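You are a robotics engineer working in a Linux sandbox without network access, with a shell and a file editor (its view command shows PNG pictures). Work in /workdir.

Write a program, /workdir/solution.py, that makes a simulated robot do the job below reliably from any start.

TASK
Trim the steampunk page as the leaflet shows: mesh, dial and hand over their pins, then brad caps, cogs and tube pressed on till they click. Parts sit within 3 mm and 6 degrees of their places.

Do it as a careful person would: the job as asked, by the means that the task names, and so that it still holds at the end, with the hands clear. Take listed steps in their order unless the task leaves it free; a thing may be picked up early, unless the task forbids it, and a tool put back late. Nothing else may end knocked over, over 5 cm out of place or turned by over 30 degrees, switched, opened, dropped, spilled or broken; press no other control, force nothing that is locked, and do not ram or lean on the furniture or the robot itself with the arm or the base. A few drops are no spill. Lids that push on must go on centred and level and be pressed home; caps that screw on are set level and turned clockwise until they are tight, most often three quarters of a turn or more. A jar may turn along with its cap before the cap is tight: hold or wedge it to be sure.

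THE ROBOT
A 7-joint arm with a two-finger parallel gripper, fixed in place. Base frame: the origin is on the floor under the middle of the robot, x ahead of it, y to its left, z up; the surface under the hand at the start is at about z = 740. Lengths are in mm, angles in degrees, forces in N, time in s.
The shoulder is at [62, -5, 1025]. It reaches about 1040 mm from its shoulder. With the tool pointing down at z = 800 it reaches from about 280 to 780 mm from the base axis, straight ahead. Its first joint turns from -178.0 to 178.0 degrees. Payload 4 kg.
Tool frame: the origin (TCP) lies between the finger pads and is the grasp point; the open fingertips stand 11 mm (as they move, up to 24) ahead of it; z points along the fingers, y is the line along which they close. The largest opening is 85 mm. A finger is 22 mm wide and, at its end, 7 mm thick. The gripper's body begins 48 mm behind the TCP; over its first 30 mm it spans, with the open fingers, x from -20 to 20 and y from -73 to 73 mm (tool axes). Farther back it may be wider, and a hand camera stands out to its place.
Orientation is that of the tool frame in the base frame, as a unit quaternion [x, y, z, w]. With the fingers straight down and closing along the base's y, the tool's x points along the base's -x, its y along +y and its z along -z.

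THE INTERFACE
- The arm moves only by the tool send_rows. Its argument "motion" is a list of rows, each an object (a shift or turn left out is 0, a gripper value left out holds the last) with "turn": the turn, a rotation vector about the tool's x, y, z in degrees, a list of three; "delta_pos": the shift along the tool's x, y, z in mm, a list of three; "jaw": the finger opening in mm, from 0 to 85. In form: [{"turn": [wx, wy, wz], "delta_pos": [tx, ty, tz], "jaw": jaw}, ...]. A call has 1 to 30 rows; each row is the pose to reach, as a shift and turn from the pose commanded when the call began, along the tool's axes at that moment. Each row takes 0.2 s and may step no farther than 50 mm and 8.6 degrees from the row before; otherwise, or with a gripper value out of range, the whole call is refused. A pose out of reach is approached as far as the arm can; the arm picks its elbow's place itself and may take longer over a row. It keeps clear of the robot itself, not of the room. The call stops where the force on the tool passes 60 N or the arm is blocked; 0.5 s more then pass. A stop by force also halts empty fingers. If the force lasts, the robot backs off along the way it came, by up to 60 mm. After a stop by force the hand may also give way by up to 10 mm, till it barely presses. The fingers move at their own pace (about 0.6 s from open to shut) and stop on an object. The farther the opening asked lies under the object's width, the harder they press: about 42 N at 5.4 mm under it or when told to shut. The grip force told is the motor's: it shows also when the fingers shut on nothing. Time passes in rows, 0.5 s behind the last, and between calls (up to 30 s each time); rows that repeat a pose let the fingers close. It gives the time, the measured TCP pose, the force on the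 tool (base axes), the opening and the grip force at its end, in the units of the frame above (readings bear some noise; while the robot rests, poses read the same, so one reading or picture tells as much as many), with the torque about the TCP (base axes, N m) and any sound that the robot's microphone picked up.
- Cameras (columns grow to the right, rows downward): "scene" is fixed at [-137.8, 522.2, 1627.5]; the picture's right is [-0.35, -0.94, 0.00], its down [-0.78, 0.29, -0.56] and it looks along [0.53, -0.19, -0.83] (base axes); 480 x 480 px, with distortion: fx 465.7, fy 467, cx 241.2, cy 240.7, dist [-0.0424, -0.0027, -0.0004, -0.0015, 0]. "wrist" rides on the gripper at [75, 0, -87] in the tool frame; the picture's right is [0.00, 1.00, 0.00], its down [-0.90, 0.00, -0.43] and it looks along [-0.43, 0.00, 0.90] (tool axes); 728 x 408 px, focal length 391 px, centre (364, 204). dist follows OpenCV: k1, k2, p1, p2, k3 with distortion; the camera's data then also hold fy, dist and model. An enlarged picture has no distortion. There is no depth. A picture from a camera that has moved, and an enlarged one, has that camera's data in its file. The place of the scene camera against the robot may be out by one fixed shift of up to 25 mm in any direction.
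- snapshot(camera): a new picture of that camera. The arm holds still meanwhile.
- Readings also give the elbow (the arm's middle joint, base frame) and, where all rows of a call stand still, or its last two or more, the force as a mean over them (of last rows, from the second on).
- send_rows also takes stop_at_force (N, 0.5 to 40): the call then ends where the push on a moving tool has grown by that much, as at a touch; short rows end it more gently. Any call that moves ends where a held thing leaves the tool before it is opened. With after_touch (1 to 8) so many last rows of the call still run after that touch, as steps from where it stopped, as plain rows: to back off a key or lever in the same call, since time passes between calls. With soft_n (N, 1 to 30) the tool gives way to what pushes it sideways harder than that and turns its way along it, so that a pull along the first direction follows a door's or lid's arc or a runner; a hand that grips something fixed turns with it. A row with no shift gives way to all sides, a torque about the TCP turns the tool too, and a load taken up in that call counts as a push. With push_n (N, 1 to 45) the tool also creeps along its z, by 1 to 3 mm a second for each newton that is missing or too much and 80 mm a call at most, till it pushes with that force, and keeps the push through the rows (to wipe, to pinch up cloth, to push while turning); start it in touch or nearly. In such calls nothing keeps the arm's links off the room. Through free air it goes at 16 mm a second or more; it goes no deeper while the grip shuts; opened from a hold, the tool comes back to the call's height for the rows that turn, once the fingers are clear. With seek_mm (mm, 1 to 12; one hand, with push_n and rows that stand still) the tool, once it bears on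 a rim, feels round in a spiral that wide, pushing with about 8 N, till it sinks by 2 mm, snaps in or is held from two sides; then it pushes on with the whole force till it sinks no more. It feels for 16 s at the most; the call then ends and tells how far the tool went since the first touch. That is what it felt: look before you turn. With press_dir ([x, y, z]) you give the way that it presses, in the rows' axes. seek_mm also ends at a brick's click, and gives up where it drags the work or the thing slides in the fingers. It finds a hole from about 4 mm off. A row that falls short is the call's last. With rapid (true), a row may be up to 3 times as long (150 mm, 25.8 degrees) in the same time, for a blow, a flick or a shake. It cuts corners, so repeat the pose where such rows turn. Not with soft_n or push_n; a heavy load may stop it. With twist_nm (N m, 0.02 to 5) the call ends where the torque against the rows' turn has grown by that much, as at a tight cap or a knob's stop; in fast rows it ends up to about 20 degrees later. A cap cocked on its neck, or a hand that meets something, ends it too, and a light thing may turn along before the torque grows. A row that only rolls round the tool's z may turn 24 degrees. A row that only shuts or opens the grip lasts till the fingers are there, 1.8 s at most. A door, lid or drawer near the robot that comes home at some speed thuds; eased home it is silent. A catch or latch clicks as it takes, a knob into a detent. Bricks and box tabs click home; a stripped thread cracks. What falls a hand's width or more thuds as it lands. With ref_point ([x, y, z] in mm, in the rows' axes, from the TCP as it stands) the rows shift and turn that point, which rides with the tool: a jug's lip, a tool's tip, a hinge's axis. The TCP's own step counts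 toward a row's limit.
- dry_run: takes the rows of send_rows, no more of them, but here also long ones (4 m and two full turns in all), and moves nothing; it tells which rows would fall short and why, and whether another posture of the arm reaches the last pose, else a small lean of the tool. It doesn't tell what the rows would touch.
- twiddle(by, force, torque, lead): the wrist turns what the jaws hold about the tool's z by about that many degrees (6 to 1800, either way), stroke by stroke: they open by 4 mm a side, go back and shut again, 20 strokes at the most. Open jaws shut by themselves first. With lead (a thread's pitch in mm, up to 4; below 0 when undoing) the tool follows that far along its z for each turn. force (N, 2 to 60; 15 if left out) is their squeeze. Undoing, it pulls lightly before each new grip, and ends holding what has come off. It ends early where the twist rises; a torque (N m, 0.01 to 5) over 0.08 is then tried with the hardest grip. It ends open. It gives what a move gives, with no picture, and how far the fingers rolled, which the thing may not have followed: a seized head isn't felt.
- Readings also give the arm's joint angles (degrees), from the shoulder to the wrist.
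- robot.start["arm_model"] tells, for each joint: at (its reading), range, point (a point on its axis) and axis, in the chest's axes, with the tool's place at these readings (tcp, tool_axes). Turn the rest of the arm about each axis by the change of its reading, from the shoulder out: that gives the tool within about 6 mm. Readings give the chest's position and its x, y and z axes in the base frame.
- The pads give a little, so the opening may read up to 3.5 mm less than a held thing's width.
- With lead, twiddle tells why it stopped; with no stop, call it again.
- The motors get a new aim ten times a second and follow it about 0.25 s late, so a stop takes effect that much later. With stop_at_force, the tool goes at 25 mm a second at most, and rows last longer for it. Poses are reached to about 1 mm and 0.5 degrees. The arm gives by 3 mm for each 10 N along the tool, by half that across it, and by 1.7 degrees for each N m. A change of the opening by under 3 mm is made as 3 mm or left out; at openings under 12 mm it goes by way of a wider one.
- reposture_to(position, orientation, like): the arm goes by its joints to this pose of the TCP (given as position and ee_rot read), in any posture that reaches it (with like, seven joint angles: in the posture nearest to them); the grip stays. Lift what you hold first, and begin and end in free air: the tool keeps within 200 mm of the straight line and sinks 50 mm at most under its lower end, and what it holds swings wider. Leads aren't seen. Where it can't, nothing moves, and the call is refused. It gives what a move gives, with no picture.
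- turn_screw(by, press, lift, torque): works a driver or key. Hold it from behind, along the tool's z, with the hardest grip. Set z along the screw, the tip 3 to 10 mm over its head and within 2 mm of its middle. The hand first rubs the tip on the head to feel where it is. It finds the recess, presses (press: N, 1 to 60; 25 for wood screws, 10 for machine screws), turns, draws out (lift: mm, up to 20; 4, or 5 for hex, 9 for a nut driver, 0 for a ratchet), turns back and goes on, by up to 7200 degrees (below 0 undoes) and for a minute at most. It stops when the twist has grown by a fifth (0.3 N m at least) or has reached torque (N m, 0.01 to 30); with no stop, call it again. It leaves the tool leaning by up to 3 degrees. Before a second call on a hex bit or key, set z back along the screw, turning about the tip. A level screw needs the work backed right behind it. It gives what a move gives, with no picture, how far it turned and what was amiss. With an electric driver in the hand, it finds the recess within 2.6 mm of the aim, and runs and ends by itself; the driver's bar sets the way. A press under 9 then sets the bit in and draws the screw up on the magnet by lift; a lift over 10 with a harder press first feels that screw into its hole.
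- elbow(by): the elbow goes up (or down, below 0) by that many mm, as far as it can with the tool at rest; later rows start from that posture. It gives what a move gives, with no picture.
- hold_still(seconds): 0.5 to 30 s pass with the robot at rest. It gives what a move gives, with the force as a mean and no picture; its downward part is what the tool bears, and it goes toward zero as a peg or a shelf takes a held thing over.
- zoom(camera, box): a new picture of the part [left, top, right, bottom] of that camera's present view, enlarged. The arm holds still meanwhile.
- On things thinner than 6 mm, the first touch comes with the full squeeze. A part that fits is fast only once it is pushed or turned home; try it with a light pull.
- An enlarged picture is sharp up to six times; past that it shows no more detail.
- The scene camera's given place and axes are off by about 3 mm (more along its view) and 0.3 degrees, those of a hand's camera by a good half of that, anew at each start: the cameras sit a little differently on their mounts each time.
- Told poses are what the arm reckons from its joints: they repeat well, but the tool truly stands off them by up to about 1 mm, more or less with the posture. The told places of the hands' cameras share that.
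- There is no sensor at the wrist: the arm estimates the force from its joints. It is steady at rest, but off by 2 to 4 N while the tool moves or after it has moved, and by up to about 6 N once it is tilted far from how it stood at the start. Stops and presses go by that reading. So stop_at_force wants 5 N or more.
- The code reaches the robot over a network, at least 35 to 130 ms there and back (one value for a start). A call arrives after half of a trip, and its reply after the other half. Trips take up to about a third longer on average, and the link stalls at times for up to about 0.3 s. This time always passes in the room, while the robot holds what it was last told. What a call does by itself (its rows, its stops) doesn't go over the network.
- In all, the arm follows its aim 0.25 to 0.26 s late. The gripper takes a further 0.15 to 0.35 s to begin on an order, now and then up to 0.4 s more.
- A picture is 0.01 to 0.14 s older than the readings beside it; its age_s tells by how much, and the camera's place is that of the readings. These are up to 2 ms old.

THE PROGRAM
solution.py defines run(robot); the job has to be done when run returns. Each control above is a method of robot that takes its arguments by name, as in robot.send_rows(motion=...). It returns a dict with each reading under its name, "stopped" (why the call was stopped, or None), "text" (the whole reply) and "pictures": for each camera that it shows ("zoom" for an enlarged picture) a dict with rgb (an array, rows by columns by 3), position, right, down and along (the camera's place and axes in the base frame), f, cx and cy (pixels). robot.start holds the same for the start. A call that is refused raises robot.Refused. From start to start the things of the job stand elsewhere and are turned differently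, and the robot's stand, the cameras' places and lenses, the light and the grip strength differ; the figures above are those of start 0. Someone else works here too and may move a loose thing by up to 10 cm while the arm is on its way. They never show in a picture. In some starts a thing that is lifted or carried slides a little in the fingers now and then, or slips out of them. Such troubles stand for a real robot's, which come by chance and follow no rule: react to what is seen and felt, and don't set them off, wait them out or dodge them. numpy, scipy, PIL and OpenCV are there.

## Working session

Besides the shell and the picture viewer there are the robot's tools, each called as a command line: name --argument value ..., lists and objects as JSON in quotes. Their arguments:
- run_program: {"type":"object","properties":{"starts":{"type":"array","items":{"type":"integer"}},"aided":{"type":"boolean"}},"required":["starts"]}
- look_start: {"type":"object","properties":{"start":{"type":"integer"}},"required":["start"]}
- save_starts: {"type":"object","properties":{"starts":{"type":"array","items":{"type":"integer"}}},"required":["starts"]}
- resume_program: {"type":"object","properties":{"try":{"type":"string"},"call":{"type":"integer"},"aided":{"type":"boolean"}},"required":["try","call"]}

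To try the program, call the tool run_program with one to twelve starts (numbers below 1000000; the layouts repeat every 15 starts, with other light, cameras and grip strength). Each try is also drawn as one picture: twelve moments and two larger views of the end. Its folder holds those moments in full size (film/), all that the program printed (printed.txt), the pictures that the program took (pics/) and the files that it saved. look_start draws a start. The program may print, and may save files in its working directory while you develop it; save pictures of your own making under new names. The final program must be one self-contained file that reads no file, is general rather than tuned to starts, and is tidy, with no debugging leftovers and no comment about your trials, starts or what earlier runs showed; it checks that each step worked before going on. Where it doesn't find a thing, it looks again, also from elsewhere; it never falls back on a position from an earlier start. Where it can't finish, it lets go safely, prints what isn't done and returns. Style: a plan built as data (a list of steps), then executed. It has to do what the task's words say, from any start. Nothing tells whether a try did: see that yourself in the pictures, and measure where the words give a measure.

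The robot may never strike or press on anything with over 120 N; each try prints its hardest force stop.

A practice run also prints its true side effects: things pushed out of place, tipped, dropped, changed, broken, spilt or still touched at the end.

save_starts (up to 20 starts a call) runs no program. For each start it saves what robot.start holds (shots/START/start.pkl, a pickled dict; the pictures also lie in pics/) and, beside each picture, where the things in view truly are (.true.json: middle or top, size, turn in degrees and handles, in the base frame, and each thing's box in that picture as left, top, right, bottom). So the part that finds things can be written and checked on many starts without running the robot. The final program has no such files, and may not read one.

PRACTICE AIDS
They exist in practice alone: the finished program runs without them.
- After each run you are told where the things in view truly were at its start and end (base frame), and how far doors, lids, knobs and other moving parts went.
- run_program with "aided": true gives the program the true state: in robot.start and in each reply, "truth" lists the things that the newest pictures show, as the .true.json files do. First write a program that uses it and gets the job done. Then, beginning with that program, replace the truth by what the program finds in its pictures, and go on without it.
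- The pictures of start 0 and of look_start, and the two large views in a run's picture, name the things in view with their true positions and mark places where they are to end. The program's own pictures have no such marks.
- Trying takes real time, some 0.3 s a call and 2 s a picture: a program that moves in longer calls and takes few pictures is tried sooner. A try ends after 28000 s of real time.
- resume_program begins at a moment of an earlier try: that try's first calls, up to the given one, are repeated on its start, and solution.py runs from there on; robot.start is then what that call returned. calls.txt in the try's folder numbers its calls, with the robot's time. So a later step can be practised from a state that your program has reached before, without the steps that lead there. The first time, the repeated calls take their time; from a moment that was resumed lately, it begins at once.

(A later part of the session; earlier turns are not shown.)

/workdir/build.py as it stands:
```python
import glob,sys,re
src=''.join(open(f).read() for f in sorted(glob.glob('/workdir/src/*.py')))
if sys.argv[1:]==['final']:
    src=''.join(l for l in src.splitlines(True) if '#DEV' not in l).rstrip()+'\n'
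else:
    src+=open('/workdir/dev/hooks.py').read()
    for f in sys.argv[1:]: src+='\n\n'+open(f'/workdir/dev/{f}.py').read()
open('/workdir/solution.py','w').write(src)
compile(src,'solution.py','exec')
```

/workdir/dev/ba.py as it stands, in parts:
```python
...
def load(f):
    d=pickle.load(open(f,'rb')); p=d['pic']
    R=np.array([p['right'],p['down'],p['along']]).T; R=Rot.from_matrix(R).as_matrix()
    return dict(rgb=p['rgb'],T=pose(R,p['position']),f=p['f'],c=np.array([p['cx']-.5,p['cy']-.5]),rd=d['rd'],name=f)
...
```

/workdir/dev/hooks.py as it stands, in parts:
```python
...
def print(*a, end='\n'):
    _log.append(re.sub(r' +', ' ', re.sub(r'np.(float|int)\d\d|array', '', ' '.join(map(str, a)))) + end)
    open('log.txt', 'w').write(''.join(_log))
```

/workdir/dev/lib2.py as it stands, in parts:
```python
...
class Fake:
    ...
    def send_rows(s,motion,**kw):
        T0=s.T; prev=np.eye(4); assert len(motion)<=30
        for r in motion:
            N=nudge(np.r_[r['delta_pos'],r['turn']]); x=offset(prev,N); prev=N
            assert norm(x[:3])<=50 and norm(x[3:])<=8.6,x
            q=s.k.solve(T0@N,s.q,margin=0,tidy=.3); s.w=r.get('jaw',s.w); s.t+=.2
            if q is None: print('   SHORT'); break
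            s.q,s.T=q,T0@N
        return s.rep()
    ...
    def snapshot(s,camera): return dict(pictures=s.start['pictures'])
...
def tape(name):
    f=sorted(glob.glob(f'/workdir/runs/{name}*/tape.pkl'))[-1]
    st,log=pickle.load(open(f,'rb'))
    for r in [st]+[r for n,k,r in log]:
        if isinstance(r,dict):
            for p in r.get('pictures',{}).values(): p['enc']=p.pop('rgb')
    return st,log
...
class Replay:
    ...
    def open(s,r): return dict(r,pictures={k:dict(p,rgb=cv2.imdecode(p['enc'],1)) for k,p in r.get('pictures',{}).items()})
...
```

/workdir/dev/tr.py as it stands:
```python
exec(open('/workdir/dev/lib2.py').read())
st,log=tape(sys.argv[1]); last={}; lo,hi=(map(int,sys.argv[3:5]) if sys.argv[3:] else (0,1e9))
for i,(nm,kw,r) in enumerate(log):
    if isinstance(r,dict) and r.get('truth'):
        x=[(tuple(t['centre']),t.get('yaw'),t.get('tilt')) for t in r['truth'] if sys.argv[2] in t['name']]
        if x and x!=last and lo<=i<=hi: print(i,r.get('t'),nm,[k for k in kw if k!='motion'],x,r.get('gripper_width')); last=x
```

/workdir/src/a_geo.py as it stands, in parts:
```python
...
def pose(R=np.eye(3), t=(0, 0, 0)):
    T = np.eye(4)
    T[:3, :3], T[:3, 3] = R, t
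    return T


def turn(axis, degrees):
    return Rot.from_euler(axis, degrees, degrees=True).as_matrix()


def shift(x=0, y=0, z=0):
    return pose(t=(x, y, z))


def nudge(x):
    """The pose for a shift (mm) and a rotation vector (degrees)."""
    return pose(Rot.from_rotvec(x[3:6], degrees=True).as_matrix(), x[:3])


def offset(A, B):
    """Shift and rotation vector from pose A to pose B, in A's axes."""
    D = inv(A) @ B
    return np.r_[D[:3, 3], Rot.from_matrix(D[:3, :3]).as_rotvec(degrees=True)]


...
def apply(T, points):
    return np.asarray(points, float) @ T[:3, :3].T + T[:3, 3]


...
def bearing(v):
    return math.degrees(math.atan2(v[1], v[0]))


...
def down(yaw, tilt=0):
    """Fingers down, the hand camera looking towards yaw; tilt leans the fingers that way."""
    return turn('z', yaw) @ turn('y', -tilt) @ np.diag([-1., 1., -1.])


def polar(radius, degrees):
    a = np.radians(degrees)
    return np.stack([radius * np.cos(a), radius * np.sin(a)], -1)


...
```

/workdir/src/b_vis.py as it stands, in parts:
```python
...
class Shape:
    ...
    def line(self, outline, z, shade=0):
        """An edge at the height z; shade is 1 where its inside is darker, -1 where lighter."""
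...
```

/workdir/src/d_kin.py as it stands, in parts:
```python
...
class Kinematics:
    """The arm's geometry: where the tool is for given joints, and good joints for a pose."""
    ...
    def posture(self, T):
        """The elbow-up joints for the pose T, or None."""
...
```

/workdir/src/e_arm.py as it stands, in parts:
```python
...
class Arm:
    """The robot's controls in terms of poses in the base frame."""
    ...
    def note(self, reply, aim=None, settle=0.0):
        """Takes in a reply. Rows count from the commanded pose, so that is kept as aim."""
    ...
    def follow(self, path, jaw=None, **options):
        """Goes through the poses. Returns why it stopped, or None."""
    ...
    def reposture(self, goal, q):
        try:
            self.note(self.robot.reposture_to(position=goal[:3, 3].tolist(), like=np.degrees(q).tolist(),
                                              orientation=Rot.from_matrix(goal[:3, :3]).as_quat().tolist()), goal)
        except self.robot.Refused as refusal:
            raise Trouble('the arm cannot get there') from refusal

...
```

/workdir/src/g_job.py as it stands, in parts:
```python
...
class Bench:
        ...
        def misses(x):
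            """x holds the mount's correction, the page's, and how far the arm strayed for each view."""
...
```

```bash
cd /workdir; for s in 46 49 50 51 56 57; do echo "--- $s"; grep "TROUBLE\|Stopped\|Not done\|trimmed\|hunch\|pointing\|shut\|shove" runs/021_start$s/log.txt | cut -c1-150; done; awk '/attach small cog/{f=1} /attach tube/{f=0} f' runs/021_start51/log.txt | cut -c1-150;  awk '/== final/{f=1} f' runs/021_start51/log.txt | cut -c1-150; OMP_NUM_THREADS=1 python dev/tr.py 021_start51 'small page' | tail -22;  OMP_NUM_THREADS=1 python dev/tr.py 019_start32 'small page' | tail -8; OMP_NUM_THREADS=1 python dev/tr.py 020_start38 'small page' | tail -8
```

```text
--- 46
TROUBLE it has moved
 pointing -1.5 [-0. 0.3 0.2 -0.2 -0.1 0.1] [-1.2, -1.7, -0.8]
 shut 6.7 0.0 [-0. 0.3 0.1 -0.2 -0.1 0.1] [-1.3, -1.7, -0.7]
The page is trimmed.
--- 49
 pointing -1.5 [ 0. -0.6 -0.5 -0.1 0.1 -0. ] [-2.1, -0.6, 1.7]
 shut 8.0 0.9 [ 0.1 -1. -0.5 0. 0. -0. ] [-1.0, -0.5, 3.3]
The page is trimmed.
--- 50
TROUBLE the fingers missed it
 pointing -1.5 [0.4 0.2 0.6 0. 0.2 0. ] [0.0, -1.1, 0.3]
 shut 6.8 0.8 [0.3 0.2 0.3 0. 0.2 0. ] [0.7, -1.1, 0.4]
The page is trimmed.
--- 51
TROUBLE it has moved
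TROUBLE it slipped out of the fingers
 pointing -1.5 [-0. 0.2 0.7 0.1 -0.1 0.3] [1.7, 0.0, -0.8]
 shut 8.1 0.0 [-0. 0.2 0.4 0.1 -0.1 0.3] [1.6, 0.5, -0.1]
 pointing 0.0 [-0.4 -0.2 0.3 0. 0. 0.1] [-0.7, -0.3, -0.1]
 shut 8.1 0.1 [-0.4 -0.2 0.2 0. 0. 0.1] [-0.7, -0.3, 0.0]
The page is trimmed.
--- 56
 pointing -1.5 [ 0. 0.2 0.4 0.1 -0.2 -0. ] [0.4, 0.3, 1.2]
 shut 6.9 0.0 [-0.3 0.2 -0.4 0.1 -0.2 -0. ] [0.6, -0.1, 2.8]
 pointing -1.5 [-0.1 -0.1 -0.4 -0.2 0.1 -0. ] [0.3, 0.7, 0.8]
 shut 8.1 0.4 [-0.3 0.6 -1.6 -0.4 0.1 -0. ] [2.0, 1.3, 2.4]
 pointing -3.0 [ 0.1 -0.2 0.2 0.2 0.1 -0.1] [0.3, 0.4, -0.1]
 shut 6.9 0.0 [ 0.1 -0.2 0. 0.2 0.1 -0.1] [0.2, 0.4, 0.2]
 pointing -1.5 [-0.3 0.1 0. 0.1 -0.1 0.1] [0.6, -1.4, -0.3]
 shut 8.7 0.1 [-0.3 0.1 -0.1 0.1 -0.1 0.1] [0.6, -1.5, -0.4]
The page is trimmed.
--- 57
TROUBLE the hand did not get there
TROUBLE the hand did not get there
 pointing -1.5 [-0.8 0.4 0.7 -0.1 0. -0.2] [1.0, -0.9, 1.3]
 shut 7.3 0.3 [-0.8 0.1 -0.1 0. 0. -0.2] [2.4, -0.2, 3.9]
 pointing 0.0 [ 0.1 -0.5 -0.2 0.1 -0. 0.1] [0.4, -0.7, 0.4]
 shut 7.6 0.1 [ 0.1 -0.6 -0.4 0.1 -0. 0.1] [0.2, -1.3, 1.0]
The page is trimmed.
== attach small cog 633.9 56
 close small cog 0.62 [-321.1 11.2 -1.5] tilt 22
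 grip cost 2.11 ((8.0), (30.0), (24.6), ([-7. , -0. , -1.49]), (9.1), (5.9))
 pre 0.77 [ 0. 0.1 0.1 -0. 0. 0. ]
 gripped [-0.2 1.3 -0.4 -0.1 -0.1 -0.1] 14.0 28.3 [2.7, 0.4, -0.8]
 gauge 0.78 [-0.2 -0.5 -0.3] [-0.2 -0.4 0.8]
 page 0.85 [ 0.3 0.2 -0. -0. -0. 0. ]
 down [0.2 0.1 1.2] [4.6, -0.8, 3.8]
 check 0.66 [-0.5 0.2 1.3] [-0.4 -0.4 3.9] [ 0.6 0.1 -0.3] [0.65]
 ! stopped in row 16: the force on the tool changed by as much [1.4, -0.8, -1.1]
 touch [-0.1 0.6 3.4] [1.4, -0.8, -1.1]
 push 10 [ 0.1 0. -0.4] [1.5, 0.3, 10.0]
 push 17 [ 0.3 -0. -0.7] [1.5, -0.8, 17.7]
 push 24 [ 0.3 0.1 -0.8] [1.7, -1.0, 24.8]
 ! snap [1.3, -1.9, 33.4]
 push 31 [ 0.3 -0.3 -1.6] [1.3, -1.9, 33.4]
 eased [ 0. -0.7 -1.1] [1.2, 0.0, 1.9]
== final 799.6 63
 check 0.84 [ 0.4 -0.2 -0.4] [ 0. -0.3 0.2] [0.2 0.3 0. ] [0.68 0.81]
 check 0.86 [0.1 0.5 0.4] [ 0.1 -0.2 -0.6] [ 0.1 0.3 -0.3] [0.82 0.86]
 check 0.83 [-0.4 0.3 0.4] [-1.2 0.4 -1.9] [ 0.2 0.1 -0.3] [0.73]
 check 0.84 [0. 0. 0.3] [ 0.6 -0.8 -0. ] [ 0. 0.2 -0.5] [0.84]
 check 0.73 [ 0.1 0.2 -0. ] [ 1.1 0.8 -0. ] [ 0.2 0.3 -0.1] [0.74]
 check 0.78 [-0. -0. -0.2] [-0.1 -0.2 -0. ] [0.2 0.4 0. ] [0.78]
 check 0.84 [0. 0.2 0.4] [0.2 0.1 0.1] [ 0.3 0.2 -0.1] [0.58 0.83]
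 check 0.81 [0. 0.1 0.3] [ 0.2 0. -0.2] [0.1 0.2 0. ] [0.72 0.81]
 check 0.70 [0. 0.1 0.2] [-0.2 0.7 3.8] [ 0.2 0.4 -0.1] [0.68]
 check 0.75 [-0.1 -0.1 -0.1] [ 0.3 -0.1 0. ] [ 0.3 0. -0.3] [0.67]
The page is trimmed.
0 None snapshot ['camera'] [((124.0, 755.0, 752.0), 138.0, 23)] None
281 512.2 send_rows [] [((123.0, 755.0, 752.0), 138.0, 23)] 13.7
353 651.0 send_rows [] [((124.0, 756.0, 752.0), 139.0, 24)] 14.0
354 652.4 send_rows [] [((124.0, 756.0, 759.0), 139.0, 24)] 14.0
355 654.0 send_rows [] [((124.0, 755.0, 807.0), 139.0, 24)] 14.0
356 656.8 send_rows [] [((363.0, 476.0, 803.0), 156.0, 2)] 14.0
357 661.5 send_rows ['stop_at_force'] [((363.0, 476.0, 783.0), 156.0, 2)] 14.0
360 662.9 send_rows [] [((363.0, 476.0, 779.0), 155.0, 2)] 14.0
361 666.1 send_rows ['stop_at_force'] [((363.0, 477.0, 764.0), 155.0, 2)] 14.0
362 667.5 send_rows [] [((363.0, 476.0, 763.0), 159.0, 0)] 20.7
370 679.5 send_rows ['stop_at_force'] [((363.0, 477.0, 763.0), 159.0, 0)] 0.0
374 686.8 send_rows ['push_n', 'press_dir'] [((363.0, 476.0, 762.0), 159.0, 0)] 0.0
335 620.2 send_rows [] [((363.0, 405.0, 778.0), -4.0, 8)] 14.0
336 623.3 send_rows ['stop_at_force'] [((363.0, 406.0, 764.0), -4.0, 7)] 14.0
337 625.0 send_rows [] [((363.0, 407.0, 763.0), -3.0, 1)] 18.0
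338 626.4 send_rows [] [((363.0, 406.0, 763.0), -2.0, 0)] 20.9
345 636.8 send_rows ['stop_at_force'] [((363.0, 407.0, 763.0), -2.0, 0)] 0.0
346 638.5 send_rows ['push_n', 'press_dir'] [((363.0, 406.0, 763.0), -2.0, 0)] 0.0
347 640.3 send_rows ['push_n', 'press_dir'] [((363.0, 407.0, 763.0), -2.0, 0)] 0.0
348 642.0 send_rows ['push_n', 'press_dir'] [((363.0, 406.0, 762.0), -2.0, 0)] 0.0
304 540.8 send_rows [] [((398.0, 370.0, 802.0), -165.0, 0)] 14.0
305 545.6 send_rows ['stop_at_force'] [((398.0, 370.0, 782.0), -165.0, 0)] 14.0
308 546.8 send_rows [] [((398.0, 370.0, 778.0), -165.0, 0)] 14.0
309 549.9 send_rows ['stop_at_force'] [((399.0, 370.0, 763.0), -165.0, 0)] 14.0
310 551.9 send_rows [] [((398.0, 371.0, 763.0), -162.0, 0)] 20.8
318 563.5 send_rows ['stop_at_force'] [((399.0, 371.0, 763.0), -162.0, 0)] 0.0
319 565.2 send_rows ['push_n', 'press_dir'] [((398.0, 371.0, 763.0), -162.0, 0)] 0.0
321 568.8 send_rows ['push_n', 'press_dir'] [((398.0, 371.0, 762.0), -162.0, 0)] 0.0
```

```bash
cd /workdir && grep -B7 -A4 "TROUBLE" runs/021_start57/log.txt | cut -c1-190; echo ----; grep -B3 -A3 "pointing" runs/021_start56/log.txt | cut -c1-150;  echo ---; OMP_NUM_THREADS=1 python dev/tr.py 021_start56 'red watch' | tail -32 | cut -c1-120
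```

```text
 push 24 [-0.2 0.4 -2. ] [-1.0, 0.2, 25.4]
 eased [-0.4 -0.2 -1.2] [-0.1, 1.5, 1.8]
== attach large cog 387.6 28
 close large cog 0.80 [-163.6 -164.4 -0.7] tilt 12
 grip cost 0.94 ((12.0), (0.0), (24.6), ([ 0. , 0. , -2.89]), (6.6), (6.2))
 ! stopped in row 19: the arm was blocked (arm near the robot's [0.5, -0.6, 0.5]
 travel 28 0 [ 13.6 26.4 -1.2 -4.4 -2.5 -69.7] [ 4. -1. 6. 2. -16. 2. 86.] stopped in row 19: the arm was blocked (arm near the robot's body); the commanded pose is now the measured one
TROUBLE the hand did not get there
 close large cog 0.79 [-164.1 -164.7 -1. ] tilt 12
 grip cost 0.95 ((12.0), (0.0), (24.6), ([ 0. , 0. , -2.89]), (6.2), (6.2))
 ! stopped in row 5: the arm was blocked (arm near the robot's [-0.9, -0.9, 0.6]
 travel 15 0 [-58.7 22.1 -1. -8.1 -5.3 -71.4] [ 4. 5. 1. -11. -19. 12. 86.] stopped in row 5: the arm was blocked (arm near the robot's body); the commanded pose is now the measured one
TROUBLE the hand did not get there
 close large cog 0.77 [-163.9 -164.7 -1.2] tilt 12
 grip cost 0.95 ((12.0), (0.0), (24.6), ([ 0. , 0. , -2.89]), (6.0), (6.2))
 pre 0.85 [0.3 0.5 0.2 0.2 0.1 0. ]
 gripped [ 0.5 -0. 0. -0.1 0.1 -0.1] 13.9 22.7 [0.7, -0.8, 1.0]
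----
== point hand 250.3 26
 check 0.88 [-0.1 -0.2 0.2] [-0.5 -0.7 8.8] [0.3 0.5 0.1] [0.84]
 check 0.82 [-0.1 -0.1 0.3] [-0.8 -1. 8.8] [ 0.4 0.5 -0.1] [0.79]
 pointing -1.5 [ 0. 0.2 0.4 0.1 -0.2 -0. ] [0.4, 0.3, 1.2]
 shut 6.9 0.0 [-0.3 0.2 -0.4 0.1 -0.2 -0. ] [0.6, -0.1, 2.8]
 check 0.87 [-0.3 -0. 0.1] [-0.7 -1.1 -1.5] [-0. 0.5 0.2] [0.84]
== attach cap 274.9 27
--
== point hand 814.1 50
 check 0.90 [0.2 0.3 0.6] [ 0.8 0.7 25.8] [0.2 0.7 0.2] [0.75]
 check 0.81 [0.3 0.3 0.8] [ 0.6 0.7 25.8] [0.2 0.6 0. ] [0.68]
 pointing -1.5 [-0.1 -0.1 -0.4 -0.2 0.1 -0. ] [0.3, 0.7, 0.8]
 shut 8.1 0.4 [-0.3 0.6 -1.6 -0.4 0.1 -0. ] [2.0, 1.3, 2.4]
 check 0.90 [-0.3 0.2 0.7] [-0.1 0.5 12.9] [-0.2 0.5 0.4] [0.77]
 check 0.81 [-0.3 0.2 0.7] [-0.2 0.7 13.2] [-0.1 0.5 0.3] [0.67]
 pointing -3.0 [ 0.1 -0.2 0.2 0.2 0.1 -0.1] [0.3, 0.4, -0.1]
 shut 6.9 0.0 [ 0.1 -0.2 0. 0.2 0.1 -0.1] [0.2, 0.4, 0.2]
 check 0.84 [-0.3 0.2 0.3] [-1.2 0.2 -4.6] [ 0. 0.7 -0.1] [0.71]
 check 0.78 [-0.3 0.4 0.5] [-2.1 0.7 -5. ] [ 0.1 0.7 -0.1] [0.65]
 pointing -1.5 [-0.3 0.1 0. 0.1 -0.1 0.1] [0.6, -1.4, -0.3]
 shut 8.7 0.1 [-0.3 0.1 -0.1 0.1 -0.1 0.1] [0.6, -1.5, -0.4]
 check 0.83 [-0.2 0.4 0.5] [ 0.4 0.2 -1.6] [-0. 0.7 0.1] [0.7]
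== final 879.0 52
---
0 None snapshot ['camera'] [((619.0, 90.0, 745.0), -67.0, 90)] None
93 187.9 send_rows [] [((619.0, 90.0, 745.0), -66.0, 90)] 12.4
94 189.3 send_rows [] [((619.0, 90.0, 753.0), -66.0, 90)] 12.4
95 190.9 send_rows [] [((619.0, 90.0, 801.0), -66.0, 90)] 12.4
96 194.3 send_rows [] [((570.0, -76.0, 802.0), -7.0, 44)] 12.4
98 198.8 send_rows ['stop_at_force'] [((570.0, -75.0, 756.0), -7.0, 44)] 12.4
99 200.4 send_rows [] [((569.0, -80.0, 753.0), -3.0, 0)] 19.1
110 220.9 send_rows [] [((570.0, -81.0, 753.0), -11.0, 0)] 12.0
111 222.3 send_rows [] [((570.0, -81.0, 762.0), -11.0, 0)] 12.0
112 223.7 send_rows [] [((570.0, -81.0, 799.0), -11.0, 0)] 12.0
113 226.3 send_rows [] [((525.0, 26.0, 799.0), -68.0, 0)] 12.0
114 228.5 send_rows ['stop_at_force'] [((525.0, 26.0, 792.0), -68.0, 0)] 12.0
116 None snapshot ['camera'] [((525.0, 26.0, 793.0), -68.0, 0)] None
117 230.0 send_rows [] [((527.0, 26.0, 791.0), -60.0, 3)] 12.0
118 234.8 send_rows ['stop_at_force'] [((528.0, 27.0, 766.0), -52.0, 1)] 11.5
119 236.4 send_rows [] [((528.0, 28.0, 765.0), -51.0, 0)] 18.9
139 268.2 send_rows [] [((526.0, 27.0, 765.0), -61.0, 3)] 6.9
140 270.2 send_rows [] [((526.0, 27.0, 765.0), -62.0, 0)] 6.9
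173 324.7 send_rows ['push_n', 'press_dir'] [((527.0, 27.0, 765.0), -60.0, 0)] 0.0
174 326.5 send_rows ['push_n', 'press_dir'] [((530.0, 30.0, 765.0), -34.0, 0)] 0.0
440 832.4 send_rows [] [((528.0, 29.0, 765.0), -47.0, 2)] 8.1
441 834.4 send_rows [] [((528.0, 29.0, 765.0), -47.0, 0)] 7.6
453 852.3 send_rows [] [((526.0, 27.0, 765.0), -64.0, 2)] 6.9
454 854.1 send_rows [] [((526.0, 27.0, 765.0), -65.0, 0)] 6.9
466 872.4 send_rows [] [((526.0, 27.0, 765.0), -62.0, 0)] 8.7
```

```bash
cd /workdir && cat > dev/q1.py <<'EOF'
exec(open('/workdir/dev/lib2.py').read())
st,log=tape(sys.argv[1])
for i,(nm,kw,r) in enumerate(log):
    if isinstance(r,dict) and 'blocked' in str(r.get('stopped')):
        for j in range(i-2,i+2):
            n,k,x=log[j]
            if 'position' in x: print(j,n,len(k.get('motion',[])),x['t'],np.round(x['position']),np.round(Rot.from_quat(x['ee_rot']).as_euler('xyz',degrees=True)),x['joint angles'],x['elbow'],x['stopped'])
        print(r['text'][:400]); print()
EOF
OMP_NUM_THREADS=1 python dev/q1.py 021_start57; grep -l "blocked" runs/0[12]*/log.txt; python -c "
import pickle;s=pickle.load(open('/workdir/shots/0/start.pkl','rb'));print(s['arm_model']['range'])"
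```

```text
224 send_rows 5 391.8 [ 83. 302. 818.] [180.  -0. 134.] [70.7, 24.9, -19.2, 130.6, 18.1, 26.8, 29.3] [123.0, 163.1, 1406.8] None
226 send_rows 29 397.7 [ 97. 346. 824.] [-178.   -7.   23.] [95.8, 24.1, 9.6, 128.0, 3.3, 23.2, -66.6] [48.0, 173.1, 1408.0] stopped in row 19: the arm was blocked (arm near the robot's body); the commanded pose is now the measured one
227 send_rows 5 399.3 [136. 302. 825.] [-180.    0.   44.] [72.5, 23.2, -3.8, 129.1, 2.9, 27.7, -34.7] [115.0, 156.0, 1412.0] None
t: 397.7
position: [97.4, 345.7, 824.3]
ee_rot: [0.977, 0.204, 0.055, -0.031]
contact_force: [0.5, -0.6, 0.5]
wrist_torque: [0.04, -0.09, -0.04]
gripper_width: 85.1
grasp_force: 0.0
joint angles: [95.8, 24.1, 9.6, 128.0, 3.3, 23.2, -66.6]
elbow: [48.0, 173.1, 1408.0]
joints allow a turn about the tool's z of: [0.0, -310.0]
chest position: [-0.0, -0.1, 1024.9]
chest axes: [[1.0, 0.0, 0.0], [0.0, 1.

229 send_rows 5 401.0 [ 36. 407. 824.] [180.  -0.  44.] [91.2, 31.3, -2.8, 111.6, 2.5, 37.1, -51.9] [61.0, 219.0, 1383.9] None
231 send_rows 16 403.8 [ 50. 401. 826.] [-179.   -3.   25.] [96.2, 29.5, 4.3, 115.1, 0.4, 33.5, -67.4] [42.7, 207.0, 1391.1] stopped in row 5: the arm was blocked (arm near the robot's body); the commanded pose is now the measured one
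232 send_rows 4 405.2 [ 37. 407. 824.] [180.   0.  44.] [90.9, 31.4, -3.1, 111.5, 2.7, 37.2, -52.1] [62.1, 219.1, 1384.1] None
t: 403.8
position: [49.8, 400.7, 825.5]
ee_rot: [0.975, 0.22, 0.023, -0.013]
contact_force: [-0.9, -0.9, 0.6]
wrist_torque: [0.2, -0.2, -0.01]
gripper_width: 85.1
grasp_force: 0.0
joint angles: [96.2, 29.5, 4.3, 115.1, 0.4, 33.5, -67.4]
elbow: [42.7, 207.0, 1391.1]
joints allow a turn about the tool's z of: [0.0, -310.0]
chest position: [-0.0, -0.1, 1024.9]
chest axes: [[1.0, 0.0, 0.0], [0.0, 1.0,

runs/021_start57/log.txt
[[-175.0, 175.0], [-126.0, 126.0], [-175.0, 175.0], [2.0, 145.0], [-175.0, 175.0], [-117.0, 117.0], [-175.0, 175.0]]
```

View /workdir/runs/021_start57/film.png

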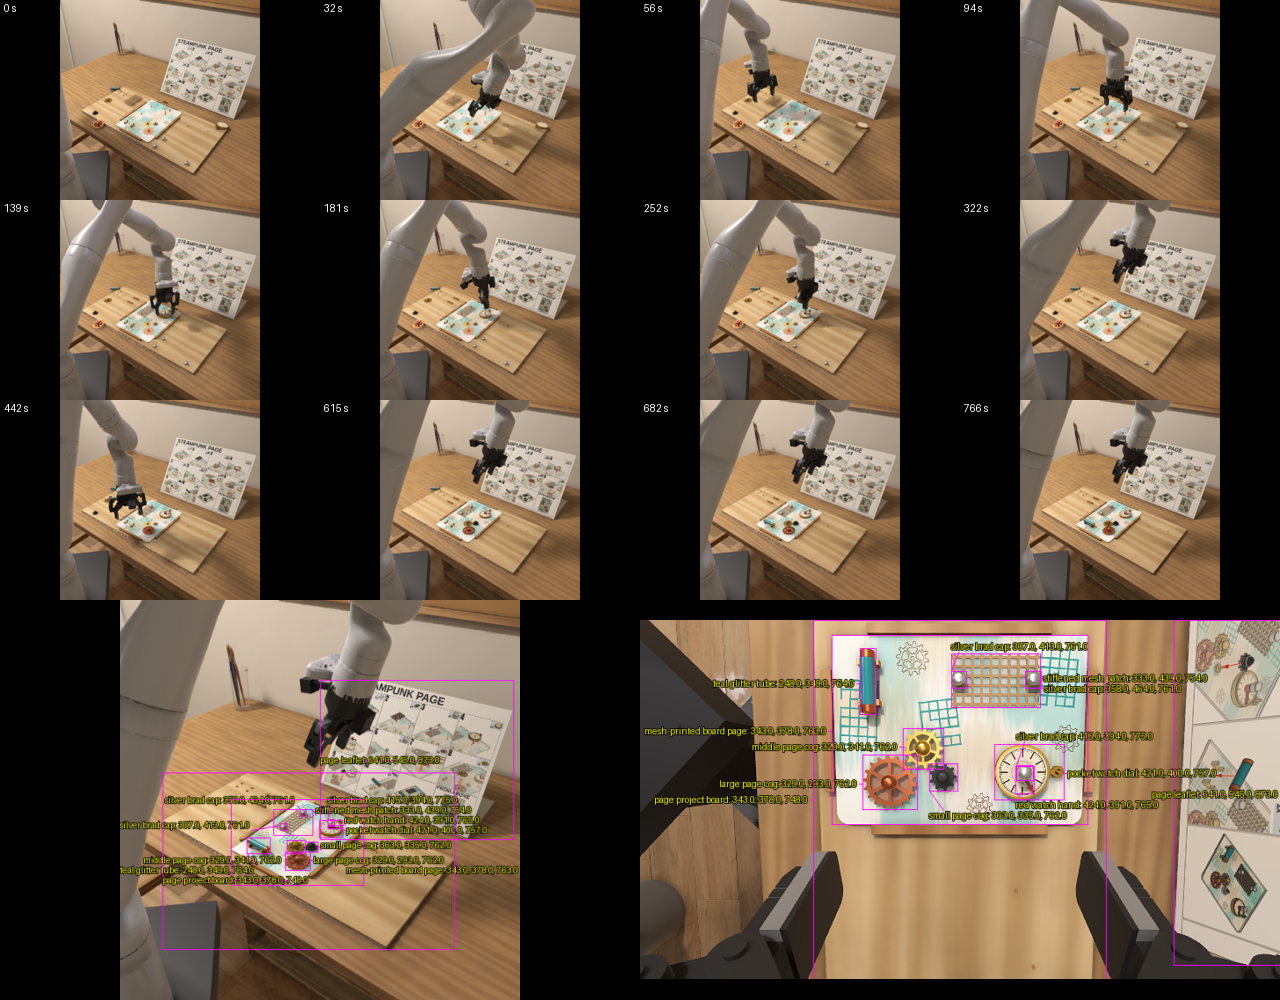

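```bash
cd /workdir && cat > dev/q2.py <<'EOF'
exec(open('/workdir/dev/lib2.py').read())
import glob
for d in sorted(glob.glob('/workdir/runs/0[12][0-9]_start*')):
    if int(d.split('/')[-1][:3])<14: continue
    try: st,log=pickle.load(open(d+'/tape.pkl','rb'))
    except Exception as e: continue
    cam=np.array(st['pictures']['scene']['position'])
    R=[r for n,k,r in log if isinstance(r,dict) and 'joint angles' in r]
    J=np.array([r['joint angles'] for r in R]); E=np.array([r['elbow'] for r in R])
    print(d.split('/')[-1],cam.round(),'bearing %.0f'%bearing(cam),'max j1 %.0f'%J[:,0].max(),'max elbow bearing %.0f'%max(bearing(e) for e in E),'nearest %.0f'%norm(E-cam,axis=1).min(), 'j4 max %.0f'%J[:,3].max())
EOF
OMP_NUM_THREADS=1 python dev/q2.py
```

```text
014_start1 [-300.  805. 1359.] bearing 110 max j1 104 max elbow bearing 93 nearest 555 j4 max 121
014_start11 [ -35.  607. 1466.] bearing 93 max j1 39 max elbow bearing 32 nearest 558 j4 max 118
014_start13 [-484.  482. 1875.] bearing 135 max j1 110 max elbow bearing 97 nearest 736 j4 max 118
014_start5 [ 735.  -13. 1600.] bearing -1 max j1 86 max elbow bearing 77 nearest 479 j4 max 85
015_start11 [ -35.  607. 1466.] bearing 93 max j1 64 max elbow bearing 54 nearest 444 j4 max 136
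015_start5 [ 735.  -13. 1600.] bearing -1 max j1 102 max elbow bearing 93 nearest 473 j4 max 110
016_start34 [  36.  468. 1595.] bearing 86 max j1 47 max elbow bearing 40 nearest 438 j4 max 139
016_start36 [-166.  590. 1589.] bearing 106 max j1 103 max elbow bearing 92 nearest 437 j4 max 108
016_start39 [-292.  567. 1587.] bearing 117 max j1 109 max elbow bearing 98 nearest 466 j4 max 129
016_start42 [ 372. -316. 1533.] bearing -40 max j1 114 max elbow bearing 101 nearest 346 j4 max 130
018_start34 [  36.  468. 1595.] bearing 86 max j1 31 max elbow bearing 25 nearest 479 j4 max 134
018_start36 [-166.  590. 1589.] bearing 106 max j1 89 max elbow bearing 79 nearest 476 j4 max 102
019_start30 [ 238. -409. 1339.] bearing -60 max j1 104 max elbow bearing 91 nearest 426 j4 max 128
019_start32 [-362.  852. 1846.] bearing 113 max j1 109 max elbow bearing 98 nearest 844 j4 max 130
019_start33 [ 380. -344. 1220.] bearing -42 max j1 108 max elbow bearing 98 nearest 356 j4 max 122
019_start37 [ 420. -152. 1616.] bearing -20 max j1 110 max elbow bearing 99 nearest 322 j4 max 127
020_start38 [-356.  488. 1430.] bearing 126 max j1 98 max elbow bearing 86 nearest 436 j4 max 128
020_start40 [ 206. -289. 1531.] bearing -54 max j1 76 max elbow bearing 64 nearest 207 j4 max 140
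020_start44 [ 309. -354. 1054.] bearing -49 max j1 110 max elbow bearing 97 nearest 445 j4 max 129
020_start54 [-714.  562. 1645.] bearing 142 max j1 104 max elbow bearing 92 nearest 824 j4 max 129
021_start46 [-588.  530. 1681.] bearing 138 max j1 90 max elbow bearing 79 nearest 786 j4 max 124
021_start49 [ -92.  628. 1343.] bearing 98 max j1 44 max elbow bearing 35 nearest 566 j4 max 140
021_start50 [ 783.   17. 1591.] bearing 1 max j1 102 max elbow bearing 88 nearest 504 j4 max 114
021_start51 [-350.  656. 1419.] bearing 118 max j1 100 max elbow bearing 86 nearest 513 j4 max 114
021_start56 [-201.  531. 1369.] bearing 111 max j1 62 max elbow bearing 53 nearest 497 j4 max 135
021_start57 [ 272. -440. 1379.] bearing -58 max j1 114 max elbow bearing 100 nearest 411 j4 max 131
```

```bash
cd /workdir && cat > dev/x2.py <<'EOF'
def run(robot):
    arm = Arm(robot)
    for r, z, lean in ((330, 830, 0), (370, 830, 0), (410, 830, 0), (450, 830, 0), (490, 830, 0), (450, 850, -25), (550, 850, -25), (600, 850, -40)):
        for j7 in (20, -165):
            goals = [pose(turn('z', 40) @ turn('y', -lean) @ down(yaw), (*polar(r, 40), z)) for yaw in range(0, 360, 10)]
            qs = [arm.kin.posture(T) for T in goals]
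            k = np.argmin([999 if q is None else abs(np.degrees(q[6]) - j7) for q in qs])
            try:
                arm.reposture(goals[k], qs[k])
            except Trouble:
                print(r, z, lean, j7, 'refused'); continue
            t = arm.reply['text']
            print(r, z, lean, np.degrees(arm.q).round(), [l for l in t.splitlines() if 'allow' in l])
            sign = 1 if j7 > 0 else -1
            rep = robot.dry_run(motion=[dict(turn=[0, 0, sign * a]) for a in range(6, 175, 6)])
            print('     ', rep['text'][:330].replace('\n', ' | '))
EOF
python build.py main x2
```

```text
(no output)
```

run_program --starts '[57]' --aided true

```text
start 57: the program crashed; ended at 134 s after 28 calls; force stops 0; side effects: none; picture: runs/022_start57/film.png
truly, at the start (base frame, mm): stiffened mesh patch middle [272.0, 541.0, 758.0], turned -45.0 degrees; pocket watch dial middle [644.0, 283.0, 753.0], turned 113.0 degrees; red watch hand middle [435.0, 508.0, 749.0], turned 24.0 degrees; silver brad cap middle [384.0, 237.0, 755.0], turned -25.0 degrees; silver brad cap middle [344.0, 201.0, 755.0], turned 133.0 degrees; silver brad cap middle [446.0, 100.0, 755.0], turned -31.0 degrees; large page cog middle [111.0, 378.0, 752.0], turned -46.0 degrees; middle page cog middle [146.0, 563.0, 756.0], turned 122.0 degrees; small page cog middle [91.0, 459.0, 756.0], turned 34.0 degrees; teal glitter tube middle [179.0, 676.0, 752.0], turned -27.0 degrees
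truly, at the end (base frame, mm): stiffened mesh patch middle [272.0, 541.0, 758.0], turned -45.0 degrees; pocket watch dial middle [644.0, 283.0, 753.0], turned 113.0 degrees; red watch hand middle [435.0, 508.0, 749.0], turned 24.0 degrees; silver brad cap middle [384.0, 237.0, 755.0], turned -25.0 degrees; silver brad cap middle [344.0, 201.0, 755.0], turned 133.0 degrees; silver brad cap middle [446.0, 100.0, 755.0], turned -31.0 degrees; large page cog middle [111.0, 378.0, 752.0], turned -46.0 degrees; middle page cog middle [146.0, 563.0, 756.0], turned 122.0 degrees; small page cog middle [91.0, 459.0, 756.0], turned 34.0 degrees; teal glitter tube middle [179.0, 676.0, 752.0], turned -27.0 degrees; mesh-printed board page middle [343.0, 378.0, 763.0], turned -45.0 degrees; page project board middle [343.0, 378.0, 748.0], turned -45.0 degrees; page leaflet middle [641.0, 545.0, 873.0], turned -44.0 degrees
AttributeError: 'NoneType' object has no attribute 'degrees'

The above exception was the direct cause of the following exception:

Traceback (most recent call last):
  File "solution.py", line 1760, in run
    arm.reposture(goals[k], qs[k])
    ~~~~~~~~~~~~~^^^^^^^^^^^^^^^^^
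  File "solution.py", line 759, in reposture
    self.note(self.robot.reposture_to(position=goal[:3, 3].tolist(), like=np.degrees(q).tolist(),
                                                                          ~~~~~~~~~~^^^
TypeError: loop of ufunc does not support argument 0 of type NoneType which has no callable degrees method
```

```bash
cd /workdir && cat runs/022_start57/log.txt | cut -c1-360
```

```text
330 830 0 [ 46. 20. -1. 133. 1. 26. 22.] []
 every row is in reach
330 830 0 [ 49. 20. 1. 133. -1. 27. -166.] []
 every row is in reach
370 830 0 [ 45. 24. -2. 126. 2. 30. 21.] []
 every row is in reach
370 830 0 [ 49. 23. 3. 126. -3. 30. -164.] []
 every row is in reach
410 830 0 [ 44. 27. -2. 119. 2. 34. 22.] []
 every row is in reach
410 830 0 [ 47. 27. 2. 119. -2. 34. -164.] []
 every row is in reach
450 830 0 [ 44. 30. -2. 112. 1. 38. 24.] []
 every row is in reach
450 830 0 [ 46. 30. 1. 112. -1. 38. -164.] []
 every row is in reach
490 830 0 [ 44. 34. -1. 104. 1. 42. 14.] []
 every row is in reach
490 830 0 [ 46. 34. 2. 104. -2. 42. -163.] []
 every row is in reach
450 850 -25 [43. 44. -2. 85. -1. 76. 16.] []
 every row is in reach
450 850 -25 [ 44. 44. -0. 85. -2. 76. -163.] []
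 every row is in reach
550 850 -25 [43. 56. -1. 58. -0. 91. 16.] []
 every row is in reach
550 850 -25 [ 45. 56. 3. 58. -4. 91. -161.] []
 every row is in reach
```

```bash
cd /workdir && sed -n '224,234p' runs/021_start57/calls.txt | cut -c1-120; cat > dev/q3.py <<'EOF'
exec(open('/workdir/dev/lib2.py').read())
st,log=tape('021_start57')
for a,b in ((224,226),(229,231)):
    r=log[a][2]; T=pose(Rot.from_quat(r['ee_rot']).as_matrix(),r['position'])
    for row in log[b][1]['motion'][::3]:
        U=T@nudge(np.r_[row['delta_pos'],row['turn']]); print(U[:3,3].round(),Rot.from_matrix(U[:3,:3]).as_euler('xyz',degrees=True).round(),'cam',apply(U,(75,0,-87)).round())
    print()
    if a==224: open('/workdir/dev/rows.txt','w').write(repr(log[b][1]['motion']))
print(log[226][2]['text'])
EOF
OMP_NUM_THREADS=1 python dev/q3.py
```

```text
224 390.2 s zoom
225 391.8 s send_rows
226 391.9 s zoom
227 397.7 s send_rows
228 399.3 s send_rows
229 399.4 s zoom
230 401.0 s send_rows
231 401.0 s zoom
232 403.8 s send_rows
233 405.2 s send_rows
234 405.3 s zoom
[ 83. 304. 819.] [179.  -0. 127.] cam [ 37. 363. 906.]
[ 86. 312. 820.] [178.  -1. 108.] cam [ 61. 381. 907.]
[ 89. 319. 821.] [178.  -2.  89.] cam [ 87. 392. 910.]
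[ 91. 327. 822.] [178.  -4.  70.] cam [113. 393. 913.]
[ 94. 335. 823.] [179.  -5.  50.] cam [135. 387. 916.]
[ 96. 343. 824.] [-179.   -7.   31.] cam [153. 374. 919.]
[ 99. 350. 825.] [-176.   -7.   11.] cam [163. 357. 920.]
[101. 358. 826.] [-173.   -6.   -8.] cam [165. 338. 919.]
[104. 366. 827.] [-170.   -3.  -27.] cam [159. 320. 917.]
[106. 373. 828.] [-168.    0.  -46.] cam [146. 307. 913.]

[ 41. 405. 825.] [180.  -1.  38.] cam [ 99. 450. 913.]
[ 55. 398. 826.] [-179.   -4.   19.] cam [121. 420. 917.]
[ 69. 392. 827.] [-176.   -5.    1.] cam [136. 387. 920.]
[ 83. 385. 827.] [-172.   -5.  -17.] cam [144. 355. 920.]
[ 97. 378. 828.] [-169.   -2.  -34.] cam [147. 324. 917.]
[106. 374. 829.] [-168.    0.  -46.] cam [145. 307. 914.]

t: 397.7
position: [97.4, 345.7, 824.3]
ee_rot: [0.977, 0.204, 0.055, -0.031]
contact_force: [0.5, -0.6, 0.5]
wrist_torque: [0.04, -0.09, -0.04]
gripper_width: 85.1
grasp_force: 0.0
joint angles: [95.8, 24.1, 9.6, 128.0, 3.3, 23.2, -66.6]
elbow: [48.0, 173.1, 1408.0]
joints allow a turn about the tool's z of: [0.0, -310.0]
chest position: [-0.0, -0.1, 1024.9]
chest axes: [[1.0, 0.0, 0.0], [0.0, 1.0, 0.0], [0.0, 0.0, 1.0]]
stops so far: 1
stopped in row 19: the arm was blocked (arm near the robot's body); the commanded pose is now the measured one
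```

```bash
cd /workdir && python - <<'EOF'
rows=open('/workdir/dev/rows.txt').read()
open('/workdir/dev/x2.py','w').write('ROWS = '+rows+'''
def run(robot):
    arm = Arm(robot)
    print(np.degrees(arm.q), arm.T[:3, 3])
    print(robot.dry_run(motion=ROWS)['text'])
    goal = arm.T @ nudge(np.r_[ROWS[-1]['delta_pos'], ROWS[-1]['turn']])
    q = arm.kin.posture(goal); print('wanted', np.degrees(q))
    r = robot.send_rows(motion=ROWS); arm.note(r); print(r['text'])
    for a in (5, 20, 60):
        print(a, robot.dry_run(motion=[dict(turn=[0, 0, a])])['text'])
    arm.line(shift(z=70) @ arm.aim)
    for a in (5, 20, 60):
        print(a, robot.dry_run(motion=[dict(turn=[0, 0, a])])['text'])
    try:
        arm.reposture(shift(z=70) @ goal, q); print(arm.reply['text'])
        arm.line(goal, 20); print(arm.reply['text'])
    except Trouble as e: print(e)
    for b in (40, 60, 70, 80, 90, 100):
        for r in (340, 400, 460):
            goals = [pose(turn('z', b) @ down(yaw), (*polar(r, b), 830)) for yaw in range(0, 360, 10)]
            qs = [arm.kin.posture(T) for T in goals]
            k = np.argmin([999 if q is None else abs(np.degrees(q[6]) - 0) for q in qs])
            try:
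                arm.reposture(goals[k], qs[k])
            except Trouble:
                print(b, r, 'refused'); continue
            rep = robot.send_rows(motion=[dict(turn=[0, 0, a]) for a in range(6, 150, 6)]); arm.note(rep)
            print(b, r, rep['joint angles'], rep['stopped'])
''')
EOF
python build.py main x2
```

```text
(no output)
```

resume_program --try "021_start57" --call 225 --aided true

```text
start 57: the program crashed; ended at 392 s after 0 calls; force stops 0; side effects: none; picture: runs/023_start57/film.png
truly, at the start (base frame, mm): stiffened mesh patch middle [272.0, 541.0, 758.0], turned -45.0 degrees; pocket watch dial middle [644.0, 283.0, 753.0], turned 113.0 degrees; red watch hand middle [435.0, 508.0, 749.0], turned 24.0 degrees; silver brad cap middle [384.0, 237.0, 755.0], turned -25.0 degrees; silver brad cap middle [344.0, 201.0, 755.0], turned 133.0 degrees; silver brad cap middle [446.0, 100.0, 755.0], turned -31.0 degrees; large page cog middle [111.0, 378.0, 752.0], turned -46.0 degrees; middle page cog middle [146.0, 563.0, 756.0], turned 122.0 degrees; small page cog middle [91.0, 459.0, 756.0], turned 34.0 degrees; teal glitter tube middle [179.0, 676.0, 752.0], turned -27.0 degrees
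truly, at the end (base frame, mm): stiffened mesh patch middle [333.0, 439.0, 754.0], turned -45.0 degrees; pocket watch dial middle [420.0, 399.0, 757.0], turned -44.0 degrees; red watch hand middle [424.0, 393.0, 765.0], turned -7.0 degrees; silver brad cap middle [415.0, 394.0, 775.0], turned 103.0 degrees; silver brad cap middle [358.0, 464.0, 761.0], turned 123.0 degrees; silver brad cap middle [307.0, 413.0, 761.0], turned -5.0 degrees; large page cog middle [111.0, 378.0, 752.0], turned -46.0 degrees; middle page cog middle [146.0, 563.0, 756.0], turned 122.0 degrees; teal glitter tube middle [178.0, 676.0, 752.0], turned -27.0 degrees; mesh-printed board page middle [343.0, 378.0, 763.0], turned -45.0 degrees; page project board middle [343.0, 378.0, 748.0], turned -45.0 degrees
Traceback (most recent call last):
  File "solution.py", line 1754, in run
    arm = Arm(robot)
  File "solution.py", line 700, in __init__
    self.lens = View(robot.start['pictures']['wrist'])
                     ~~~~~~~~~~~~~~~~~~~~~~~^^^^^^^^^
KeyError: 'wrist'
```

```bash
cd /workdir && cat runs/023_*/log.txt | grep -v "^chest\|^wrist_t\|^grasp\|^gripper\|^contact\|^ee_rot\|^t:" | cut -c1-330
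```

```text
cat: 'runs/023_*/log.txt': No such file or directory
```

```bash
cd /workdir && sed -i 's/^    arm = Arm(robot)$/    robot.start["pictures"] = robot.snapshot(camera="wrist")["pictures"]\n    arm = Arm(robot)/' dev/x2.py && python build.py main x2
```

```text
(no output)
```

resume_program --try "021_start57" --call 225 --aided true

```text
start 57: the program ran to its end; ended at 504 s after 38 calls; force stops 0; side effects: none; picture: runs/024_start57/film.png
truly, at the start (base frame, mm): stiffened mesh patch middle [272.0, 541.0, 758.0], turned -45.0 degrees; pocket watch dial middle [644.0, 283.0, 753.0], turned 113.0 degrees; red watch hand middle [435.0, 508.0, 749.0], turned 24.0 degrees; silver brad cap middle [384.0, 237.0, 755.0], turned -25.0 degrees; silver brad cap middle [344.0, 201.0, 755.0], turned 133.0 degrees; silver brad cap middle [446.0, 100.0, 755.0], turned -31.0 degrees; large page cog middle [111.0, 378.0, 752.0], turned -46.0 degrees; middle page cog middle [146.0, 563.0, 756.0], turned 122.0 degrees; small page cog middle [91.0, 459.0, 756.0], turned 34.0 degrees; teal glitter tube middle [179.0, 676.0, 752.0], turned -27.0 degrees
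truly, at the end (base frame, mm): stiffened mesh patch middle [333.0, 439.0, 754.0], turned -45.0 degrees; pocket watch dial middle [420.0, 399.0, 757.0], turned -44.0 degrees; red watch hand middle [424.0, 393.0, 765.0], turned -7.0 degrees; silver brad cap middle [415.0, 394.0, 775.0], turned 103.0 degrees; silver brad cap middle [358.0, 464.0, 761.0], turned 123.0 degrees; silver brad cap middle [307.0, 413.0, 761.0], turned -5.0 degrees; large page cog middle [111.0, 378.0, 752.0], turned -46.0 degrees; middle page cog middle [146.0, 563.0, 756.0], turned 122.0 degrees; small page cog middle [91.0, 459.0, 756.0], turned 34.0 degrees; teal glitter tube middle [178.0, 676.0, 752.0], turned -27.0 degrees; mesh-printed board page middle [343.0, 378.0, 763.0], turned -45.0 degrees; page project board middle [343.0, 378.0, 748.0], turned -45.0 degrees
```

```bash
cd /workdir && cat runs/024_*/log.txt | grep -v "^chest\|^wrist_t\|^grasp\|^gripper\|^contact\|^ee_rot\|^t:" | cut -c1-330
```

```text
[ 70.7 24.9 -19.2 130.6 18.1 26.8 29.3] [ 82.6 301.7 818.3]
every row is in reach
wanted [ 52.75 -10.22 4.41 126.83 2.21 51.23 -49.19]
 ! stopped in row 16: the arm was blocked (arm near the robot's [0.6, 0.6, 1.3]
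position: [94.5, 337.8, 823.2]
joint angles: [95.9, 24.0, 10.3, 128.5, 0.3, 23.8, -44.5]
elbow: [48.1, 172.0, 1408.9]
joints allow a turn about the tool's z of: [0.0, -290.0]
stops so far: 1
stopped in row 16: the arm was blocked (arm near the robot's body); the commanded pose is now the measured one
5 every row is in reach
20 every row is in reach
60 every row is in reach
5 every row is in reach
20 every row is in reach
60 every row is in reach
the arm cannot get there
40 340 [96.2, 35.2, 69.2, 132.8, -49.4, 45.1, -165.8] None
40 400 [91.4, 41.2, 67.3, 122.3, -50.2, 51.9, -167.8] None
40 460 [88.6, 50.3, 71.4, 111.4, -55.2, 62.6, -156.5] None
60 340 [98.4, 25.4, 38.0, 129.4, -28.3, 33.3, -175.6] None
60 400 [112.8, 44.0, 68.8, 119.2, -51.9, 55.1, -159.1] None
60 460 [107.1, 48.0, 65.5, 108.3, -51.5, 59.6, -163.3] None
70 340 refused
70 400 [100.2, 30.5, 30.1, 116.7, -23.6, 38.8, -174.0] None
70 460 [112.7, 44.3, 56.4, 106.0, -45.1, 55.3, -169.7] None
80 340 refused
80 400 refused
80 460 [114.7, 40.0, 42.1, 103.6, -34.2, 49.9, -175.1] None
90 340 refused
90 400 refused
90 460 refused
100 340 refused
100 400 refused
100 460 refused
```

```bash
cd /workdir && python - <<'EOF'
import pickle
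st,log=pickle.load(open('/workdir/runs/021_start57/tape.pkl','rb'))
first={k:st[k] for k in ('arm_model','chest axes','chest position','ee_rot','position')}
rows=open('/workdir/dev/rows.txt').read()
open('/workdir/dev/x2.py','w').write('ROWS = '+rows+'\nFIRST = '+repr(first)+'''
def run(robot):
    robot.start["pictures"] = robot.snapshot(camera="wrist")["pictures"]
    robot.start.setdefault('arm_model', FIRST['arm_model'])
    arm = Arm(robot); arm.kin = Kinematics(FIRST)
    A, qa = arm.T, arm.q
    path = [A @ nudge(np.r_[r['delta_pos'], r['turn']]) for r in ROWS]
    goal = path[-1]
    q = arm.kin.posture(goal); print('wanted', np.degrees(q))
    show = lambda s: print(s, np.degrees(arm.q).round(), offset(goal, arm.T).round(), (arm.reply['stopped'] or '')[:70])
    for way in ('again', 'elbow', 'reposture', 'single', 'slow'):
        if way == 'single':
            for T in path:
                arm.follow([T]); show('  row')
        elif way == 'slow':
            arm.follow([U for a, b in zip([A] + path, path) for U in (a @ nudge(offset(a, b) / 2), b)]); show('slow')
        else:
            arm.follow(path); show('first')
        if arm.misses(goal, 3):
            try:
                if way == 'elbow':
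                    arm.note(robot.elbow(by=150)); show('elbow')
                if way == 'reposture':
                    arm.line(shift(z=70) @ arm.aim); arm.reposture(shift(z=70) @ goal, q)
                arm.line(goal, 20); show(way)
            except Trouble as e: print(way, e)
        arm.line(shift(z=70) @ arm.aim); arm.reposture(shift(z=70) @ A, qa); arm.line(A); show('back')
''')
EOF
python build.py main x2
```

```text
(no output)
```

resume_program --try "021_start57" --call 225 --aided true

```text
start 57: the program crashed; ended at 461 s after 34 calls; force stops 0; side effects: none; picture: runs/025_start57/film.png
truly, at the start (base frame, mm): stiffened mesh patch middle [272.0, 541.0, 758.0], turned -45.0 degrees; pocket watch dial middle [644.0, 283.0, 753.0], turned 113.0 degrees; red watch hand middle [435.0, 508.0, 749.0], turned 24.0 degrees; silver brad cap middle [384.0, 237.0, 755.0], turned -25.0 degrees; silver brad cap middle [344.0, 201.0, 755.0], turned 133.0 degrees; silver brad cap middle [446.0, 100.0, 755.0], turned -31.0 degrees; large page cog middle [111.0, 378.0, 752.0], turned -46.0 degrees; middle page cog middle [146.0, 563.0, 756.0], turned 122.0 degrees; small page cog middle [91.0, 459.0, 756.0], turned 34.0 degrees; teal glitter tube middle [179.0, 676.0, 752.0], turned -27.0 degrees
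truly, at the end (base frame, mm): stiffened mesh patch middle [333.0, 439.0, 754.0], turned -45.0 degrees; pocket watch dial middle [420.0, 399.0, 757.0], turned -44.0 degrees; red watch hand middle [424.0, 393.0, 765.0], turned -7.0 degrees; silver brad cap middle [415.0, 394.0, 775.0], turned 103.0 degrees; silver brad cap middle [358.0, 464.0, 761.0], turned 123.0 degrees; silver brad cap middle [307.0, 413.0, 761.0], turned -5.0 degrees; large page cog middle [111.0, 378.0, 752.0], turned -46.0 degrees; middle page cog middle [146.0, 563.0, 756.0], turned 122.0 degrees; small page cog middle [91.0, 459.0, 756.0], turned 34.0 degrees; teal glitter tube middle [178.0, 676.0, 752.0], turned -27.0 degrees; mesh-printed board page middle [343.0, 378.0, 763.0], turned -45.0 degrees; page project board middle [343.0, 378.0, 748.0], turned -45.0 degrees
Traceback (most recent call last):
  File "solution.py", line 1766, in run
    arm.follow([T]); show('  row')
    ~~~~~~~~~~^^^^^
  File "solution.py", line 727, in follow
    stopped = self.note(self.robot.send_rows(motion=rows, **options), last, 0.25 * (norm(steps[-1]) > 10))
                        ~~~~~~~~~~~~~~~~~~~~^^^^^^^^^^^^^^^^^^^^^^^^
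Refused: row 1 steps farther than a row can; nothing moved
```

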